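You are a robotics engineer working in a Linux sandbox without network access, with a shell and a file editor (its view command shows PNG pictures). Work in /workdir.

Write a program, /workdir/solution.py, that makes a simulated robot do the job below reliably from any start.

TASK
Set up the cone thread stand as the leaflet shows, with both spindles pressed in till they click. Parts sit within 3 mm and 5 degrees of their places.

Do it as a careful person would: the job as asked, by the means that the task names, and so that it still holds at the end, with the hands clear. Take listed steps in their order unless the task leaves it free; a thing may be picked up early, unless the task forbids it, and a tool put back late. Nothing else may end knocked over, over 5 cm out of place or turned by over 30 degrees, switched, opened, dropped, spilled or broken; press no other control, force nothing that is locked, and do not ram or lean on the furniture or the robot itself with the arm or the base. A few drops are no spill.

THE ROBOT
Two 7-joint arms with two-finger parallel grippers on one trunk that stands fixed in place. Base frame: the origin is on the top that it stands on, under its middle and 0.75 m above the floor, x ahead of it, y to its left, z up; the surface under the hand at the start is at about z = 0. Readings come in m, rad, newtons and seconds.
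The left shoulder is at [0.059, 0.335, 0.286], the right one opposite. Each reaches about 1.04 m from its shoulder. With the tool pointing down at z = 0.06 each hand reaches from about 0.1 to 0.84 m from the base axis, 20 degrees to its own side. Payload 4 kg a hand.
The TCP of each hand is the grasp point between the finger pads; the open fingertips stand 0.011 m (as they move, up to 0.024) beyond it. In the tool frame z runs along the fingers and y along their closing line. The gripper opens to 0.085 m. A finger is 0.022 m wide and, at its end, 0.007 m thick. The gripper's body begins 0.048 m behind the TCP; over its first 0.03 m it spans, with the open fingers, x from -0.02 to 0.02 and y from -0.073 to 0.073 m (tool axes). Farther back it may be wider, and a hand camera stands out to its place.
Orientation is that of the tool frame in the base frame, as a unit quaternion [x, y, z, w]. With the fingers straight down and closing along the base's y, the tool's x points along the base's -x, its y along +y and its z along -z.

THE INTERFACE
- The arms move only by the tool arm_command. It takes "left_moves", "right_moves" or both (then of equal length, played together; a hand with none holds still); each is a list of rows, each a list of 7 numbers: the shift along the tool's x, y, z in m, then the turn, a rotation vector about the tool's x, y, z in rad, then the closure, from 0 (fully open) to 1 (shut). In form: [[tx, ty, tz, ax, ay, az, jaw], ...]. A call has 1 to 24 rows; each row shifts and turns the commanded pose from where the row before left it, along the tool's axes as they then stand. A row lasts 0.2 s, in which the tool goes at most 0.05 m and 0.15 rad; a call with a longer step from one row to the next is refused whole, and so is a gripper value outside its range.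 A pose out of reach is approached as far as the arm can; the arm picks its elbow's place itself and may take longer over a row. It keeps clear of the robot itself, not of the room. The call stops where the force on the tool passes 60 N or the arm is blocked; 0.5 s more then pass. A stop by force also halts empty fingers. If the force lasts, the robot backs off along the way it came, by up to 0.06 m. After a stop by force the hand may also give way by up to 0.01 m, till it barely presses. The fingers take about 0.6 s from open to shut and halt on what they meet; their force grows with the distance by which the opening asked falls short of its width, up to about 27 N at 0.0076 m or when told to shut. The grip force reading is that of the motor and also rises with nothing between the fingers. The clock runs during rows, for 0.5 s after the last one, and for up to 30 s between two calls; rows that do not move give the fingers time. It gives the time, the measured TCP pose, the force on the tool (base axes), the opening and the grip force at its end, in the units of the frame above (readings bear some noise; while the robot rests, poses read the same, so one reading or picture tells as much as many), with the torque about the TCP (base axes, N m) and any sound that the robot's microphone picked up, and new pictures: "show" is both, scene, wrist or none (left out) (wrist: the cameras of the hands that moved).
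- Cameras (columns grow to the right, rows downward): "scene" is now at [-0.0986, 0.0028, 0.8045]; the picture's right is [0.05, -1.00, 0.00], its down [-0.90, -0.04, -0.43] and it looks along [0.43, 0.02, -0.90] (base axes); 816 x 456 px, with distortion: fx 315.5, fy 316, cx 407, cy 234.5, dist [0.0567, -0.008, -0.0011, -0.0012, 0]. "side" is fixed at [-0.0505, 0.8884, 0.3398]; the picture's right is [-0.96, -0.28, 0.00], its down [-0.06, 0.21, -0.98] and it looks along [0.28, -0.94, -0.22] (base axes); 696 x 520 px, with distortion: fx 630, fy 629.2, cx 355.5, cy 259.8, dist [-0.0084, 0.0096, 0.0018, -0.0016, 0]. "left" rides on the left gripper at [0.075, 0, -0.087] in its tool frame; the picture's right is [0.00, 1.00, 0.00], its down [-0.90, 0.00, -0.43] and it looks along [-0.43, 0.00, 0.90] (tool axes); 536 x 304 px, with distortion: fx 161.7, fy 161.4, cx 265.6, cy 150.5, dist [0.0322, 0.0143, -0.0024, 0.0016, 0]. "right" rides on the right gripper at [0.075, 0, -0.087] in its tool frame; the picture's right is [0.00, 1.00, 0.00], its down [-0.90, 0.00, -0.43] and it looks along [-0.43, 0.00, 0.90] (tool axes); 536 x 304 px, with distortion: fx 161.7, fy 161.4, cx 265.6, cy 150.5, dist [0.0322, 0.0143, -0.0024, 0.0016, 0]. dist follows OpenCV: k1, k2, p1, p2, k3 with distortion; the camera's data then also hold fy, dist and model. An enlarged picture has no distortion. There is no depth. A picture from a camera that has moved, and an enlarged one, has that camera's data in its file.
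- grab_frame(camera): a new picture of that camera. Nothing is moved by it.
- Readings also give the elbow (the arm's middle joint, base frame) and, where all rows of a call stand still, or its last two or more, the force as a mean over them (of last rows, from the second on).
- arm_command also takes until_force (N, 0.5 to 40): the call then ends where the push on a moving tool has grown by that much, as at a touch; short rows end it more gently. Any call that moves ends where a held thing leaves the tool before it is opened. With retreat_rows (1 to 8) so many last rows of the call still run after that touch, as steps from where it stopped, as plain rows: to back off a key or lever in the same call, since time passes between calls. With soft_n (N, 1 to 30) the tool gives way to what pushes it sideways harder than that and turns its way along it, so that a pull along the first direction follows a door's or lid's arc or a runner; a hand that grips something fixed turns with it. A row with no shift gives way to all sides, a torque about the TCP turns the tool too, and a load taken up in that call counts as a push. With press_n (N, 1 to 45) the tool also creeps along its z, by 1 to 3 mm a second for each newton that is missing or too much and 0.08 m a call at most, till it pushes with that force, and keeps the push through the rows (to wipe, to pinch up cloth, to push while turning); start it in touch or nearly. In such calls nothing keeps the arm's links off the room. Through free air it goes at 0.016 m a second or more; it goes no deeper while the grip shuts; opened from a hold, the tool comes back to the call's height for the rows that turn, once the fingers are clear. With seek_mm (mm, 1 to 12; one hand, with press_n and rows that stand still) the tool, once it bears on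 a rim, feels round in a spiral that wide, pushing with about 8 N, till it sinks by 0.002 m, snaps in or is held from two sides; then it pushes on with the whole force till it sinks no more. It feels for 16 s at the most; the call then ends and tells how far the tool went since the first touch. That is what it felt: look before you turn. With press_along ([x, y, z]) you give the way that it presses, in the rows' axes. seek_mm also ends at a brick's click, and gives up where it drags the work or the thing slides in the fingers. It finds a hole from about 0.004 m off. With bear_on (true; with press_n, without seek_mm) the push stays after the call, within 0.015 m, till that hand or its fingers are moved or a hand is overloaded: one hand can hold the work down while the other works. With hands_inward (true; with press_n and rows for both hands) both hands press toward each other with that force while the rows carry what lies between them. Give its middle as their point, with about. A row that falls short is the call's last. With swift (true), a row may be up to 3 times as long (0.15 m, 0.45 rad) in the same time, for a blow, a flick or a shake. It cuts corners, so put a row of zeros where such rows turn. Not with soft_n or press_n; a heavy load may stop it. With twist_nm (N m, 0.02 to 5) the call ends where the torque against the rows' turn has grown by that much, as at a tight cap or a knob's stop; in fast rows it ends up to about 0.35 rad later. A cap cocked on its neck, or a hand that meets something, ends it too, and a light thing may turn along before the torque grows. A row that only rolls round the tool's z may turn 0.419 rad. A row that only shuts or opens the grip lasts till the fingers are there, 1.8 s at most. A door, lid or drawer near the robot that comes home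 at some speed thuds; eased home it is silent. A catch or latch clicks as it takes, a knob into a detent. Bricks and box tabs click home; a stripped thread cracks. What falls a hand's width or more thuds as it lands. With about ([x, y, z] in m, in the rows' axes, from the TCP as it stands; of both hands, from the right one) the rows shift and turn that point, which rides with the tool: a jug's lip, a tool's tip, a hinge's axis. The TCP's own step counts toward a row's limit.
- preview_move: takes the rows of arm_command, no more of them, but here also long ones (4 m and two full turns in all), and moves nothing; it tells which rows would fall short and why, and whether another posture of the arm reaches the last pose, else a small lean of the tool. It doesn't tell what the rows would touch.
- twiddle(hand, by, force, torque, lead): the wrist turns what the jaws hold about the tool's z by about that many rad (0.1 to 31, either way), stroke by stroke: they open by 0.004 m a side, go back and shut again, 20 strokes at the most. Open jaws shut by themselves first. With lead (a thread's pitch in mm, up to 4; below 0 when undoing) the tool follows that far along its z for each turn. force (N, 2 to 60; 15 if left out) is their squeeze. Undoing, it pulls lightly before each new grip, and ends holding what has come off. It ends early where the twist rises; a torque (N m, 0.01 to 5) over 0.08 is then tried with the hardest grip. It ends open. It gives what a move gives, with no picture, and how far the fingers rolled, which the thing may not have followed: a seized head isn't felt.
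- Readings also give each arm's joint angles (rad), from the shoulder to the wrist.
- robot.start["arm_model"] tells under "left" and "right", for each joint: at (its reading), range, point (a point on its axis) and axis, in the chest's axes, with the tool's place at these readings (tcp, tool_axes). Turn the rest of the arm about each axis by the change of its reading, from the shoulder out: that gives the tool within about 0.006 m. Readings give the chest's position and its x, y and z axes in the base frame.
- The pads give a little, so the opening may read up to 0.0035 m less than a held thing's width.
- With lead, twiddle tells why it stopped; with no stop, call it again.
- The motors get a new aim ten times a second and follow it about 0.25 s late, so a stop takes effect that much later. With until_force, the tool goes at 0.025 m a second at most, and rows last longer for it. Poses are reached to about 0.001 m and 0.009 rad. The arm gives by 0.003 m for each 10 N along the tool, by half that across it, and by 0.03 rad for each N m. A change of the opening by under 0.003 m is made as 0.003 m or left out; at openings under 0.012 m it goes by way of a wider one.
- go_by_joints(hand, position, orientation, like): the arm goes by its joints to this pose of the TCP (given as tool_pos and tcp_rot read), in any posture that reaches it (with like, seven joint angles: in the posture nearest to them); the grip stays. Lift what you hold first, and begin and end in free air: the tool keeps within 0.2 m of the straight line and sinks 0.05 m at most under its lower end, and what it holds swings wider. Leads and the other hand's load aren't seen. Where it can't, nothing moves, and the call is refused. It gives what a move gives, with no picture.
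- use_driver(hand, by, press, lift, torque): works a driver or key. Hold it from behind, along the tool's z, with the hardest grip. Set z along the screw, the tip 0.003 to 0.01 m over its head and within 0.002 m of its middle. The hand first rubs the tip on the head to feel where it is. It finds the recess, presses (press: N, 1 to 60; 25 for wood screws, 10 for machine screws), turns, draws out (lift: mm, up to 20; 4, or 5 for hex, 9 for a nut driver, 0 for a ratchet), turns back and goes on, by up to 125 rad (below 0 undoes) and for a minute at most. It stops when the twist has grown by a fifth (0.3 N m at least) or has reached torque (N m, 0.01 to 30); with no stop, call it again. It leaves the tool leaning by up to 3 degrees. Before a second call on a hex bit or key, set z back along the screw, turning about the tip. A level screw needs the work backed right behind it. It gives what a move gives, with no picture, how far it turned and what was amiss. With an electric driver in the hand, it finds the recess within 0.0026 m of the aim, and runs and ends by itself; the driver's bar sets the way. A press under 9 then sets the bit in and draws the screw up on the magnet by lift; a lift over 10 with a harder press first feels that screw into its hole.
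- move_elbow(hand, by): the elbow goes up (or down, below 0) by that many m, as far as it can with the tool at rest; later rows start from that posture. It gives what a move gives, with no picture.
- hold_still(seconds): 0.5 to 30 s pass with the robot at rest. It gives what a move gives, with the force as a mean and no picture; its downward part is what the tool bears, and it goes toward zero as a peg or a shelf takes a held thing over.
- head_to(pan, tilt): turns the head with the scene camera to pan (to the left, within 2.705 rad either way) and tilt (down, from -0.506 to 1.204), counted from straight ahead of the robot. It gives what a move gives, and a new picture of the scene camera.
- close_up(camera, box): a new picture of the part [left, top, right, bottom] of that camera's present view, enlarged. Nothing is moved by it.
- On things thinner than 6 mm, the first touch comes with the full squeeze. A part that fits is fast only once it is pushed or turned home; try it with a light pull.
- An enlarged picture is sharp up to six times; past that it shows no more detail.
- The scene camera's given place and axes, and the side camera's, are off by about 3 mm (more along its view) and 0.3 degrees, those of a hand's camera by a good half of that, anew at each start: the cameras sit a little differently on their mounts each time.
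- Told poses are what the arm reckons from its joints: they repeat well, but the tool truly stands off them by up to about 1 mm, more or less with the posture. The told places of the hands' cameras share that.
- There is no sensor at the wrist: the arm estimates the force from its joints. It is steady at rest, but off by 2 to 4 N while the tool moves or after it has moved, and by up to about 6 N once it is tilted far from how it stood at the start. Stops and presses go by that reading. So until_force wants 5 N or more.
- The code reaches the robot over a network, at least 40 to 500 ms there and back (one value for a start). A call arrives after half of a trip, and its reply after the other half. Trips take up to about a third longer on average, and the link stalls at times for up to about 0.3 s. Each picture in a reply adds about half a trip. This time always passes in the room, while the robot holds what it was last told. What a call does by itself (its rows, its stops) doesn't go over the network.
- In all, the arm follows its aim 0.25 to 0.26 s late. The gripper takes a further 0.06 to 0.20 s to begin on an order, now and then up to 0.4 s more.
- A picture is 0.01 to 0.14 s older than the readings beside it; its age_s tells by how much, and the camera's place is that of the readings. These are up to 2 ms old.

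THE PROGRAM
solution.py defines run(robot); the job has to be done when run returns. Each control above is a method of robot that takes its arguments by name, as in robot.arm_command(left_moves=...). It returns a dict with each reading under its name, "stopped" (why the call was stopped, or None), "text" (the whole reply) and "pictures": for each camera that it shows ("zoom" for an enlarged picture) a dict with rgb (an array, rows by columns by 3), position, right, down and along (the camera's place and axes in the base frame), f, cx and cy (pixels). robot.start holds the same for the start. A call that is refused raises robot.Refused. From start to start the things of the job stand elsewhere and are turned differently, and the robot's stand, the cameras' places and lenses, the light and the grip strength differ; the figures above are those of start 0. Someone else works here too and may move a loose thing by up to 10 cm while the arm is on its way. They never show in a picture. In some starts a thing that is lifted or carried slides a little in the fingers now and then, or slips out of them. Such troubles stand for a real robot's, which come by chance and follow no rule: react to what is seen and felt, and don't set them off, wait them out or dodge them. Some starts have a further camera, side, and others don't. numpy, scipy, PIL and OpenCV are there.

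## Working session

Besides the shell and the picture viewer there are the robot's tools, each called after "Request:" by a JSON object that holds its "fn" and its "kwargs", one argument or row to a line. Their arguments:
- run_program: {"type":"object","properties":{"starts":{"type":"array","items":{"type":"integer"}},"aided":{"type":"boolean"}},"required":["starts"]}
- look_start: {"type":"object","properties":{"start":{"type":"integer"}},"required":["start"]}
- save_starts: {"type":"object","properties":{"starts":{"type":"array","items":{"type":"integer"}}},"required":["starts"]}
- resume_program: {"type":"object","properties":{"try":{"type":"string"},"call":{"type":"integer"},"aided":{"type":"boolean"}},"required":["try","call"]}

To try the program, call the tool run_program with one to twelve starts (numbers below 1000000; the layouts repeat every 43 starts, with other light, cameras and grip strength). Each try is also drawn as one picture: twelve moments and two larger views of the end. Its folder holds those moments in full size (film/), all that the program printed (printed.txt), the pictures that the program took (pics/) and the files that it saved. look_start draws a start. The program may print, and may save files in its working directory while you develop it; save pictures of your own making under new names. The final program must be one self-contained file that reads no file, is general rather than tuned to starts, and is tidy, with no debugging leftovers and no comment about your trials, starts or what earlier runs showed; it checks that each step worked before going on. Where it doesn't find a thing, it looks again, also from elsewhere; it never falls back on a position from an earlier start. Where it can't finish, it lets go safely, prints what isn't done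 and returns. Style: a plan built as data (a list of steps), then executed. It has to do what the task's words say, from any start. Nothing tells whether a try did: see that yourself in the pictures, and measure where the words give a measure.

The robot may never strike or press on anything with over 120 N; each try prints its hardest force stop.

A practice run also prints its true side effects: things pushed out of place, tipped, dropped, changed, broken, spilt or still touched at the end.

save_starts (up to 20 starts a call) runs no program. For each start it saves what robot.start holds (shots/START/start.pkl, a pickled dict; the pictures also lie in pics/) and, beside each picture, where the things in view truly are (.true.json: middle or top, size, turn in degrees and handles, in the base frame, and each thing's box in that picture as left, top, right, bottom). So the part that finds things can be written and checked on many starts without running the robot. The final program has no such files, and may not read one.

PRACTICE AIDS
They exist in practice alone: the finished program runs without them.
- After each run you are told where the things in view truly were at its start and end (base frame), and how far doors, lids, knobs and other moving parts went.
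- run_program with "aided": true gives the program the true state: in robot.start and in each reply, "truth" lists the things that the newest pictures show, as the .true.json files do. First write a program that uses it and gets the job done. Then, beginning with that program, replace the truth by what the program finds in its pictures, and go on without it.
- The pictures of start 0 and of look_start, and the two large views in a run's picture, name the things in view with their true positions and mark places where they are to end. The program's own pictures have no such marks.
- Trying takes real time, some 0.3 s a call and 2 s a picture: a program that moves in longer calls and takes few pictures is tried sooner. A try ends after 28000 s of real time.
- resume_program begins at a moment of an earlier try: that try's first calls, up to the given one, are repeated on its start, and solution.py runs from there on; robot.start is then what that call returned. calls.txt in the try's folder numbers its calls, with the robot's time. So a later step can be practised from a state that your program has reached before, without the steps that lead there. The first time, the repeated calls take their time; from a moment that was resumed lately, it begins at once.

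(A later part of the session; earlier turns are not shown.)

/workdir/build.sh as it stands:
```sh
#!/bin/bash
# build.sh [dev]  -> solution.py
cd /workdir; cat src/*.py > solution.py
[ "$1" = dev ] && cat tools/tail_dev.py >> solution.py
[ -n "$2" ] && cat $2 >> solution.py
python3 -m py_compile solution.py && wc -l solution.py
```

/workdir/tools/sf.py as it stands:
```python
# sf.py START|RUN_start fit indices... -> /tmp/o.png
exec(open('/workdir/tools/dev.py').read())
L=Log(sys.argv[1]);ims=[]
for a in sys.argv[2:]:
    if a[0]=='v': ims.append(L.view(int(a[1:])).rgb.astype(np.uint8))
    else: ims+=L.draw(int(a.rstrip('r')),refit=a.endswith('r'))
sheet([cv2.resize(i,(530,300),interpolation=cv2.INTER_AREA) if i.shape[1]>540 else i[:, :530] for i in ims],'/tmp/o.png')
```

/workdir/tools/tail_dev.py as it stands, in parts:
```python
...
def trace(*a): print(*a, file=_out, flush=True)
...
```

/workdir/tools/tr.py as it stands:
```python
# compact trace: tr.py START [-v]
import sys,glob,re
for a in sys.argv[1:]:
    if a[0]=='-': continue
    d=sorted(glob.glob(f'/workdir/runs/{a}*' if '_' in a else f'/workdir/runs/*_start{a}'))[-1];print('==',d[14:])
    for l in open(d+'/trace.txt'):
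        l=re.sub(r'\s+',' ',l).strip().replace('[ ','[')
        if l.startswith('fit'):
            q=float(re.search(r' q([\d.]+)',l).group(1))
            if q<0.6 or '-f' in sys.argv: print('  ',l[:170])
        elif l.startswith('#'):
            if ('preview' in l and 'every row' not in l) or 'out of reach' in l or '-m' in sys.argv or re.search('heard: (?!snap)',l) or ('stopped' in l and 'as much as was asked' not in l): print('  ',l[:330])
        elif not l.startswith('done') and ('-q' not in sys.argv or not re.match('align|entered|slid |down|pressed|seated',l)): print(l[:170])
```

Request:
{"fn": "run_program", "kwargs": {
  "starts": [1,2,5],
  "aided": true
}}

```text
start 1: the program ran to its end; ended at 309 s after 305 calls; force stops 0; side effects: none; picture: runs/012_start1/film.png
truly, at the start (base frame, m): thread stand base middle [0.313, -0.012, 0.017], turned -18.0 degrees; cone holder middle [0.295, 0.307, 0.027], turned -86.0 degrees; thread cone middle [0.251, -0.332, 0.051], turned 102.0 degrees; cone holder middle [0.217, 0.177, 0.027], turned -97.0 degrees; thread cone middle [0.287, -0.197, 0.051], turned 25.0 degrees; guide mast middle [0.36, -0.247, 0.121], turned -88.0 degrees; spindle middle [0.36, 0.285, 0.051], turned -90.0 degrees; spindle middle [0.36, 0.235, 0.051], turned -90.0 degrees; thread stand leaflet middle [0.551, -0.081, 0.133], turned -89.0 degrees; thread cone board middle [0.3, -0.248, 0.017], turned -88.0 degrees; spindle board middle [0.305, 0.235, 0.012], turned -90.0 degrees
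truly, at the end (base frame, m): thread stand base middle [0.313, -0.012, 0.017], turned -18.0 degrees; cone holder middle [0.258, 0.005, 0.039], turned -74.0 degrees; thread cone middle [0.258, 0.006, 0.067], turned 159.0 degrees; cone holder middle [0.369, -0.03, 0.039], turned -100.0 degrees; thread cone middle [0.368, -0.03, 0.067], turned -98.0 degrees; guide mast middle [0.314, -0.012, 0.12], turned -18.0 degrees; spindle middle [0.369, -0.03, 0.05], turned -108.0 degrees; spindle middle [0.258, 0.005, 0.05], turned -48.0 degrees; doll quilt middle [0.434, 0.464, 0.021], its own corners [[0.407, 0.5, 0.001], [0.343, 0.368, 0.013], [0.494, 0.375, 0.001], [0.448, 0.553, 0.005]], 28% lying open; thread cone board middle [0.3, -0.248, 0.017], turned -88.0 degrees; spindle board middle [0.305, 0.235, 0.012], turned -90.0 degrees
done: press the left spindle into the base
done: press the right spindle into the base
done: slide a holder onto the left spindle
done: slide a holder onto the right spindle
done: set the red cone on the left holder
done: set the blue cone on the right holder
done: stand the mast in its socket, eyes over the cones

start 2: the program ran to its end; ended at 432 s after 362 calls; force stops 0; side effects: none; picture: runs/012_start2/film.png
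truly, at the start (base frame, m): thread stand base middle [0.246, 0.015, 0.017], turned -72.0 degrees; cone holder middle [0.373, 0.146, 0.019], turned -145.0 degrees; thread cone middle [0.193, -0.362, 0.043], turned -68.0 degrees; cone holder middle [0.302, 0.302, 0.027], turned -7.0 degrees; thread cone middle [0.318, -0.164, 0.051], turned 105.0 degrees; guide mast middle [0.377, -0.227, 0.121], turned -84.0 degrees; spindle middle [0.362, 0.322, 0.051], turned -81.0 degrees; spindle middle [0.37, 0.273, 0.051], turned -81.0 degrees; thread stand leaflet middle [0.569, 0.097, 0.133], turned -92.0 degrees; spindle board middle [0.315, 0.264, 0.012], turned -81.0 degrees; thread cone board middle [0.317, -0.233, 0.017], turned -84.0 degrees; doll quilt middle [0.434, 0.464, 0.021], its own corners [[0.407, 0.5, 0.001], [0.343, 0.368, 0.013], [0.494, 0.376, 0.001], [0.448, 0.553, 0.005]], 28% lying open
truly, at the end (base frame, m): thread stand base middle [0.246, 0.015, 0.017], turned -72.0 degrees; cone holder middle [0.227, 0.07, 0.039], turned -112.0 degrees; thread cone middle [0.228, 0.071, 0.067], turned -65.0 degrees; cone holder middle [0.264, -0.04, 0.039], turned -33.0 degrees; thread cone middle [0.264, -0.04, 0.067], turned 77.0 degrees; guide mast middle [0.246, 0.015, 0.12], turned -71.0 degrees; spindle middle [0.264, -0.04, 0.05], turned -117.0 degrees; spindle middle [0.228, 0.07, 0.05], turned -27.0 degrees; doll quilt middle [0.434, 0.464, 0.021], its own corners [[0.407, 0.5, 0.001], [0.343, 0.368, 0.013], [0.494, 0.376, 0.001], [0.448, 0.553, 0.005]], 28% lying open; spindle board middle [0.315, 0.264, 0.012], turned -81.0 degrees; thread cone board middle [0.316, -0.235, 0.017], turned -84.0 degrees; thread stand leaflet middle [0.569, 0.097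, 0.133], turned -92.0 degrees
done: press the left spindle into the base
done: press the right spindle into the base
done: slide a holder onto the left spindle
done: slide a holder onto the right spindle
done: set the red cone on the left holder
done: set the blue cone on the right holder
done: stand the mast in its socket, eyes over the cones

start 5: the program ran to its end; ended at 134 s after 109 calls; force stops 0; side effects: none; picture: runs/012_start5/film.png
truly, at the start (base frame, m): thread stand base middle [0.235, 0.025, 0.017], turned 113.0 degrees; cone holder middle [0.396, 0.133, 0.019], turned -93.0 degrees; thread cone middle [0.236, -0.324, 0.051], turned 151.0 degrees; cone holder middle [0.234, 0.207, 0.025], turned 111.0 degrees; thread cone middle [0.16, -0.096, 0.023], turned -162.0 degrees; guide mast middle [0.354, -0.253, 0.121], turned -91.0 degrees; spindle middle [0.378, 0.31, 0.051], turned -82.0 degrees; spindle middle [0.386, 0.26, 0.051], turned -82.0 degrees; thread stand leaflet middle [0.546, -0.105, 0.133], turned -93.0 degrees; spindle board middle [0.331, 0.252, 0.012], turned -82.0 degrees; thread cone board middle [0.294, -0.253, 0.017], turned -91.0 degrees; doll quilt middle [0.434, 0.464, 0.021], its own corners [[0.407, 0.5, 0.001], [0.343, 0.368, 0.013], [0.494, 0.375, 0.001], [0.448, 0.553, 0.005]], 28% lying open
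truly, at the end (base frame, m): thread stand base middle [0.235, 0.025, 0.017], turned 113.0 degrees; cone holder middle [0.396, 0.133, 0.019], turned -93.0 degrees; thread cone middle [0.236, -0.324, 0.051], turned 151.0 degrees; cone holder middle [0.233, 0.207, 0.025], turned 111.0 degrees; thread cone middle [0.16, -0.096, 0.023], turned -162.0 degrees; guide mast middle [0.354, -0.253, 0.121], turned -91.0 degrees; spindle middle [0.315, 0.215, 0.012], turned -33.0 degrees; spindle middle [0.258, -0.028, 0.05], turned -37.0 degrees; doll quilt middle [0.434, 0.464, 0.021], its own corners [[0.407, 0.5, 0.001], [0.343, 0.368, 0.013], [0.494, 0.375, 0.001], [0.448, 0.553, 0.005]], 28% lying open; spindle board middle [0.331, 0.252, 0.012], turned -82.0 degrees; thread cone board middle [0.294, -0.253, 0.017], turned -91.0 degrees; thread stand leaflet middle [0.546, -0.105, 0.133], turned -93.0 degrees
done: press the left spindle into the base
press the right spindle into the base: the spindle slipped out of the fingers
press the right spindle into the base: no way to take the spindle
press the right spindle into the base: no way to take the spindle
press the right spindle into the base: no way to take the spindle
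press the right spindle into the base: no way to take the spindle
press the right spindle into the base: no way to take the spindle
press the right spindle into the base: no way to take the spindle
not done: press the right spindle into the base
```

```bash
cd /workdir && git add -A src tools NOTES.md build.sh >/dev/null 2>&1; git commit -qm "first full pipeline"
python3 tools/tr.py 1 2 | tail -n +14 | cut -c1-130; python3 tools/tr.py 5 -q; grep -B6 -A8 "slipped" runs/012_start5/trace.txt | cut -c1-260
```

```text
align spindle [-0.46 -0.13 0.36] 0.25 [0.89 0.54 0.84] [0.53 0.49 0.48] [0.48 0.34 0.5 ]
align spindle [-0.23 0.6 -0.71] 0.27 [0.85 0.65 0.82] [0.53 0.48 0.48] [0.49 0.35 0.5 ]
entered False 8.7
slid False 4.5
down True 1.6 False
pressed False 0.3 True
seated [0.1 0.06 0.38] 0.0 [0.77 0.68 0.73]
align holder [-0.55 -0.54 -3.04] 0.34 [0.84 0.95 0.93] [0.64 0.58 0.24] [0.31 0.28 0.27]
align holder [0.24 -0.52 -0.25] 0.26 [0.78 0.9 0.92] [0.64 0.58 0.21] [0.31 0.28 0.27]
align holder [-0.62 0.36 0.21] 0.23 [0.78 0.9 0.97] [0.64 0.57 0.18] [0.31 0.28 0.27]
align holder [0.31 0.03 0.08] 0.36 [0.79 0.91 0.92] [0.64 0.57 0.2 ] [0.31 0.28 0.28]
entered False 67.5
slid False 4.4
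down True 1.0 False
seated [0.23 -0.18 0.9 ] 0.2 [0.85 0.91 0.88]
align holder [-0.61 -0.6 -2.18] 0.6 [0.61 0.77 0.66] [0.67 0.36 0.34] [0.34 0.29 0.33]
align holder [-0.29 0.03 -0.73] 0.27 [0.63 0.82 0.69] [0.67 0.37 0.34] [0.34 0.29 0.32]
entered False 67.2
slid False 5.4
down True 0.2 False
seated [-0.08 -0.64 0.57] 0.3 [0.75 0.83 0.85]
align red cone [2.46 1.02 -2.55] 2.3 [0.76 0.7 0.74] [0.43 0.9 0.32] [0.3 0.28 0.35]
align red cone [0.14 0.52 0.03] 0.42 [0.78 0.74 0.74] [0.42 0.88 0.34] [0.29 0.28 0.35]
entered False 64.6
slid False 4.4
down True 1.3 False
seated [-0. 0.83 1.21] 0.5 [0.61 0.75 0.62]
   fit232 follow BLUE_CONE ['r114'] q0.56/0.50 [0.56] [1.] at [286.2 -190.6 7.6] moved [0.4 4.7 1.3] lean 6.2
align blue cone [2.44 -0.67 -1.15] 2.18 [0.67 0.63 0.67] [0.36 0.75 0.44] [0.29 0.25 0.29]
align blue cone [-0.15 0.13 -0.34] 0.11 [0.65 0.65 0.65] [0.36 0.74 0.45] [0.28 0.25 0.28]
entered False 65.0
slid False 3.7
down True 0.9 False
seated [-0.89 -0.41 1.63] 0.1 [0.61 0.63 0.65]
   fit248 follow MAST ['r127'] q0.59/0.59 [0.59] [1.] at [359.9 -245.5 4.6] moved [1.2 -0.7 0.1] lean 0.5
   fit249 follow MAST ['r128'] q0.57/0.57 [0.57] [1.] at [360.7 -246.5 6.2] moved [0.8 -1. 1.6] lean 0.4
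   fit250 follow MAST ['r129'] q0.57/0.57 [0.57] [1.] at [361.3 -247.9 6.9] moved [0.5 -1.4 0.6] lean 0.7
align mast [3.3 -0.75 -4.37] 1.78 [0.47 0.71 0.8 ] [0.51 0.57 0.31] [0.26 0.25 0.38]
align mast [1.61 -1.19 -0.06] 0.51 [0.52 0.7 0.78] [0.52 0.57 0.39] [0.26 0.25 0.38]
align mast [0.06 1.11 -0.03] 0.37 [0.51 0.72 0.82] [0.53 0.58 0.38] [0.26 0.25 0.39]
align mast [-0.9 0.3 0.27] 0.54 [0.51 0.76 0.8 ] [0.53 0.55 0.38] [0.26 0.25 0.39]
align mast [0.14 -0.34 -0.1 ] 0.31 [0.51 0.71 0.8 ] [0.53 0.57 0.39] [0.26 0.25 0.39]
entered False 21.9
slid False 4.9
down True 0.4 False
seated [0.23 -0.68 0.83] 0.2 [0.53 0.63 0.76]
== 012_start2
   fit60 spot MAST_BOARD ['s18', 'r19'] q0.54/0.47 [0.51 0.58] [1. 1.] at [320.6 -227.7 -0. ] moved [-1.9 -1.4 -0.1] lean 0.0
   fit97 spot BLUE_CONE ['s28', 'r29'] q0.54/0.52 [0.58 0.5 ] [1. 0.86] at [317.7 -161.7 2.5] moved [-6.1 -5.4 -0.7] lean 1.4
   fit98 spot BLUE_CONE ['l30', 's31'] q0.27/0.21 [0.29 0.25] [1. 1.] at [419.4 407.4 22.3] moved [-0.7 2.5 -3.2] lean 90.0
   fit115 spot HOLDER ['l32', 's33'] q0.51/0.33 [0.31 0.71] [1. 1.] at [305.5 306.8 1.4] moved [-4.7 -5.4 -1.6] lean 0.2
   fit118 spot HOLDER ['l38', 's39'] q0.53/0.45 [0.66 0.4 ] [1. 1.] at [308.7 306.9 39.1] moved [0.6 0.3 0.9] lean 174.5
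   fit135 spot HOLDER ['l40', 's41'] q0.49/0.34 [0.26 0.73] [1. 1.] at [305.6 305.7 4.2] moved [-4.7 -6.5 1.1] lean 0.6
   fit137 spot HOLDER ['l44', 's45'] q0.49/0.42 [0.63 0.35] [1. 1.] at [308.7 306.9 38.8] moved [0.5 0.3 0.6] lean 174.6
   fit138 spot HOLDER ['l46', 's47'] q0.40/0.34 [0.21 0.59] [1. 1.] at [299.9 301.2 24.1] moved [1.2 -0.2 -0.7] lean 108.9
   fit155 spot BLUE_CONE ['s52', 'r53'] q0.54/0.51 [0.57 0.49] [1. 0.86] at [317.6 -161.5 1.8] moved [-6.2 -5.1 -1.3] lean 1.4
   fit156 spot BLUE_CONE ['s54', 'r55'] q0.28/0.25 [0.32 0.22] [1. 0.85] at [304.9 -150.7 40.2] moved [1.6 0. -1.3] lean 115.7
   fit157 spot BLUE_CONE ['l56', 's57'] q0.27/0.22 [0.32 0.23] [1. 1.] at [419.6 408.2 18.7] moved [-0.5 3.3 -6.9] lean 89.6
   fit171 spot BLUE_CONE ['s64', 'r65'] q0.26/0.22 [0.35 0.15] [1. 0.84] at [300.9 -148.1 48. ] moved [-2.6 2.7 6.3] lean 115.6
   fit179 gauge SPINDLE ['l70', 's71', 'r72'] q0.56/0.56 [0.64 0.5 0.54] [0.53 0.45 0.55] at [227.4 71.5 24.5] moved [0.1 0.6 -0.7
align spindle [-0.01 -0.76 -1.5 ] 1.08 [0.64 0.5 0.54] [0.53 0.45 0.55] [0.53 0.37 0.51]
align spindle [-0.75 -0.38 -0.03] 0.41 [0.77 0.6 0.67] [0.53 0.43 0.55] [0.48 0.39 0.46]
align spindle [1.06 0.09 0.06] 0.35 [0.7 0.65 0.74] [0.53 0.45 0.55] [0.44 0.38 0.43]
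align spindle [-0.65 0.31 0.12] 0.27 [0.7 0.65 0.67] [0.54 0.42 0.55] [0.47 0.39 0.45]
align spindle [0.53 0.6 -0.47] 0.14 [0.72 0.68 0.62] [0.53 0.44 0.55] [0.47 0.38 0.45]
entered False 8.4
slid False 4.4
down True 0.3 True
seated [0.05 -0.16 0.19] 0.2 [0.81 0.71 0.65]
align spindle [-4.11 0.9 -2.35] 2.06 [0.88 0.48 0.82] [0.57 0.44 0.55] [0.39 0.32 0.41]
align spindle [-0.42 0.32 0.22] 0.31 [0.88 0.56 0.8 ] [0.57 0.44 0.55] [0.39 0.33 0.41]
align spindle [0.16 -0.46 0.3 ] 0.39 [0.9 0.52 0.77] [0.57 0.44 0.54] [0.39 0.32 0.4 ]
align spindle [-0.2 -0.08 -0.86] 0.33 [0.9 0.48 0.77] [0.57 0.43 0.55] [0.42 0.33 0.42]
entered False 9.0
slid False 4.7
down True 1.5 False
pressed False -0.0 True
seated [0.01 0.01 0.62] 0.4 [0.81 0.7 0.73]
align holder [-2.28 -0.18 -2.74] 0.6 [0.69 0.81 0.62] [0.64 0.5 0.38] [0.29 0.26 0.27]
align holder [-0.01 -0.45 -0.27] 0.15 [0.68 0.79 0.61] [0.64 0.48 0.4 ] [0.29 0.26 0.27]
align holder [0.24 0.6 -0.08] 0.18 [0.76 0.8 0.58] [0.66 0.49 0.39] [0.28 0.25 0.26]
align holder [-0.27 -0.32 -0.1 ] 0.98 [0.74 0.7 0.63] [0.65 0.5 0.39] [0.29 0.26 0.26]
align holder [0.16 0.02 0.4 ] 0.03 [0.71 0.74 0.61] [0.65 0.48 0.38] [0.29 0.26 0.27]
entered False 66.7
slid False 4.7
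down True 0.9 False
seated [0.55 -0.33 1.03] 0.3 [0.84 0.85 0.89]
align holder [-1.12 -0.6 -3.15] 0.45 [0.66 0.8 0.7 ] [0.67 0.51 0.4 ] [0.28 0.25 0.26]
align holder [-0.14 -0.63 -0.16] 0.33 [0.68 0.78 0.75] [0.66 0.52 0.4 ] [0.28 0.25 0.26]
align holder [-0.11 0.44 -0.05] 0.36 [0.7 0.78 0.76] [0.66 0.51 0.41] [0.28 0.25 0.26]
align holder [-0.06 0.01 0.2 ] 0.26 [0.72 0.81 0.76] [0.66 0.54 0.41] [0.28 0.25 0.26]
entered False 66.4
slid False 4.5
down True 1.1 False
seated [0.41 0.7 0.74] 0.4 [0.83 0.86 0.91]
align red cone [0.6 -0.34 -3.46] 1.59 [0.8 0.68 0.67] [0.44 0.91 0.49] [0.27 0.26 0.27]
align red cone [-0.66 -0.53 -0.04] 0.31 [0.78 0.71 0.67] [0.44 0.9 0.52] [0.28 0.26 0.27]
entered False 64.2
slid False 5.0
down True 2.3 False
seated [-0.44 0.97 1.74] 0.2 [0.74 0.63 0.66]
align blue cone [2.64 1.05 -3.97] 3.6 [0.79 0.69 0.74] [0.36 0.82 0.35] [0.31 0.26 0.35]
align blue cone [-0.39 0.74 1.42] 0.15 [0.67 0.74 0.69] [0.36 0.82 0.36] [0.3 0.26 0.37]
entered False 63.6
slid False 4.6
down True 1.3 False
seated [-0.44 0.58 1.94] 0.3 [0.68 0.59 0.61]
   fit308 follow MAST ['r174'] q0.52/0.52 [0.52] [1.] at [376.8 -223.5 2.7] moved [0.5 -1.2 0.9] lean 0.9
   fit309 follow MAST ['r175'] q0.55/0.55 [0.55] [1.] at [374.5 -222.6 7.9] moved [-2.4 0.9 5.2] lean 1.1
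align mast [-1.93 7.88 -5.8 ] 1.99 [0.55 0.53 0.78] [0.49 0.39 0.32] [0.23 0.28 0.38]
align mast [-2.36 0.47 2.89] 0.84 [0.51 0.71 0.78] [0.52 0.41 0.36] [0.24 0.26 0.42]
align mast [1.04 -0.57 2.67] 0.58 [0.51 0.73 0.81] [0.52 0.41 0.36] [0.24 0.26 0.47]
align mast [0.03 0.8 0.01] 0.33 [0.5 0.75 0.82] [0.52 0.41 0.35] [0.24 0.26 0.46]
align mast [-0.04 -1.26 -0.39] 0.37 [0.51 0.76 0.8 ] [0.52 0.41 0.35] [0.24 0.26 0.47]
entered False 21.1
slid False 5.8
down True -1.1 False
seated [-0.12 0.62 -0.02] 0.4 [0.53 0.73 0.72]
== 012_start5
   fit78 spot RED_CONE ['r22', 's23'] q0.32/0.29 [0.39 0.26] [1. 1.] at [201. -316.2 10.5] moved [-2.2 -1.7 -0.5] lean 56.9
   fit131 spot HOLDER ['l32', 's33'] q0.43/0.38 [0.33 0.54] [1. 1.] at [381. 126.5 25.6] moved [-5.1 0.2 1.9] lean 107.2
   fit132 spot HOLDER ['l34', 's35'] q0.35/0.27 [0.15 0.55] [1. 1.] at [376.4 123.8 40.2] moved [-1.5 -2.6 -1.1] lean 162.5
   fit133 spot HOLDER ['l36', 's37'] q0.36/0.31 [0.58 0.14] [1. 1.] at [398.3 150.7 43.3] moved [0. 1.6 2.2] lean 157.9
   #96 t=113 cpu=41 left 15 {} [0.3196, 0.2231, 0.1604] F [2.4, -2.8, -1.4] w 0.0 q [0.1, 0.5, -0.2, 1.9, -0.1, 1.2, -0.4] stopped in row 7 (left hand): the held thing left the tool; the commanded pose is now the
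press the right spindle into the base: the spindle slipped out of the fingers
   fit157 spot SPINDLE ['l61', 's62'] q0.14/0.14 [0.14 0. ] [0.79 0. ] at [384.8 260.1 10.5] moved [-1.9 -1.9 1.9] lean 0.2
   fit158 spot SPINDLE ['l63', 's64'] q0.17/0.17 [0.15 0.19] [0.69 1. ] at [378.7 310.5 6.9] moved [-0.4 -1. -1.7] lean 1.6
press the right spindle into the base: no way to take the spindle
press the right spindle into the base: no way to take the spindle
press the right spindle into the base: no way to take the spindle
press the right spindle into the base: no way to take the spindle
press the right spindle into the base: no way to take the spindle
press the right spindle into the base: no way to take the spindle
not done: press the right spindle into the base
   fit156 follow SPINDLE ['l56'] q0.78/0.78 [0.78] [1.] at [374.7 309.    7. ] moved [-1.4 -0.6 -0.1] lean 0.2
#92 t=108 cpu=41 left 1 {'until_force': 7} [0.3809, 0.3099, 0.0941] F [2.3, -0.6, -0.4] w 0.0377 q [-0.1, 0.7, -0.1, 1.7, -0.0, 1.2, -0.2]  
#93 t=109 cpu=41 left 1 {} [0.3809, 0.31, 0.0941] F [2.4, -0.6, -0.4] w 0.0082 q [-0.1, 0.7, -0.1, 1.7, -0.0, 1.2, -0.2]  
#94 t=110 cpu=41 left 3 {} [0.3807, 0.3098, 0.1258] F [1.1, -1.2, -1.0] w 0.0082 q [-0.1, 0.7, -0.1, 1.7, -0.0, 1.3, -0.2]  
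#95 preview_move ['every row is in reach']
#96 t=113 cpu=41 left 15 {} [0.3196, 0.2231, 0.1604] F [2.4, -2.8, -1.4] w 0.0 q [0.1, 0.5, -0.2, 1.9, -0.1, 1.2, -0.4] stopped in row 7 (left hand): the held thing left the tool; the commanded pose is now the  
press the right spindle into the base: the spindle slipped out of the fingers
   fit157 spot SPINDLE ['l61', 's62'] q0.14/0.14 [0.14 0.  ] [0.79 0.  ] at [384.8 260.1  10.5] moved [-1.9 -1.9  1.9] lean 0.2
   fit158 spot SPINDLE ['l63', 's64'] q0.17/0.17 [0.15 0.19] [0.69 1.  ] at [378.7 310.5   6.9] moved [-0.4 -1.  -1.7] lean 1.6
   fit175 spot SPINDLE ['r65', 's66'] q0.63/0.63 [0.63 0.  ] [1. 0.] at [ 164.  -591.3    9.7] moved [-0.4  0.1  2.9] lean 89.9
press the right spindle into the base: no way to take the spindle
press the right spindle into the base: no way to take the spindle
press the right spindle into the base: no way to take the spindle
press the right spindle into the base: no way to take the spindle
press the right spindle into the base: no way to take the spindlebash: git: command not found
```

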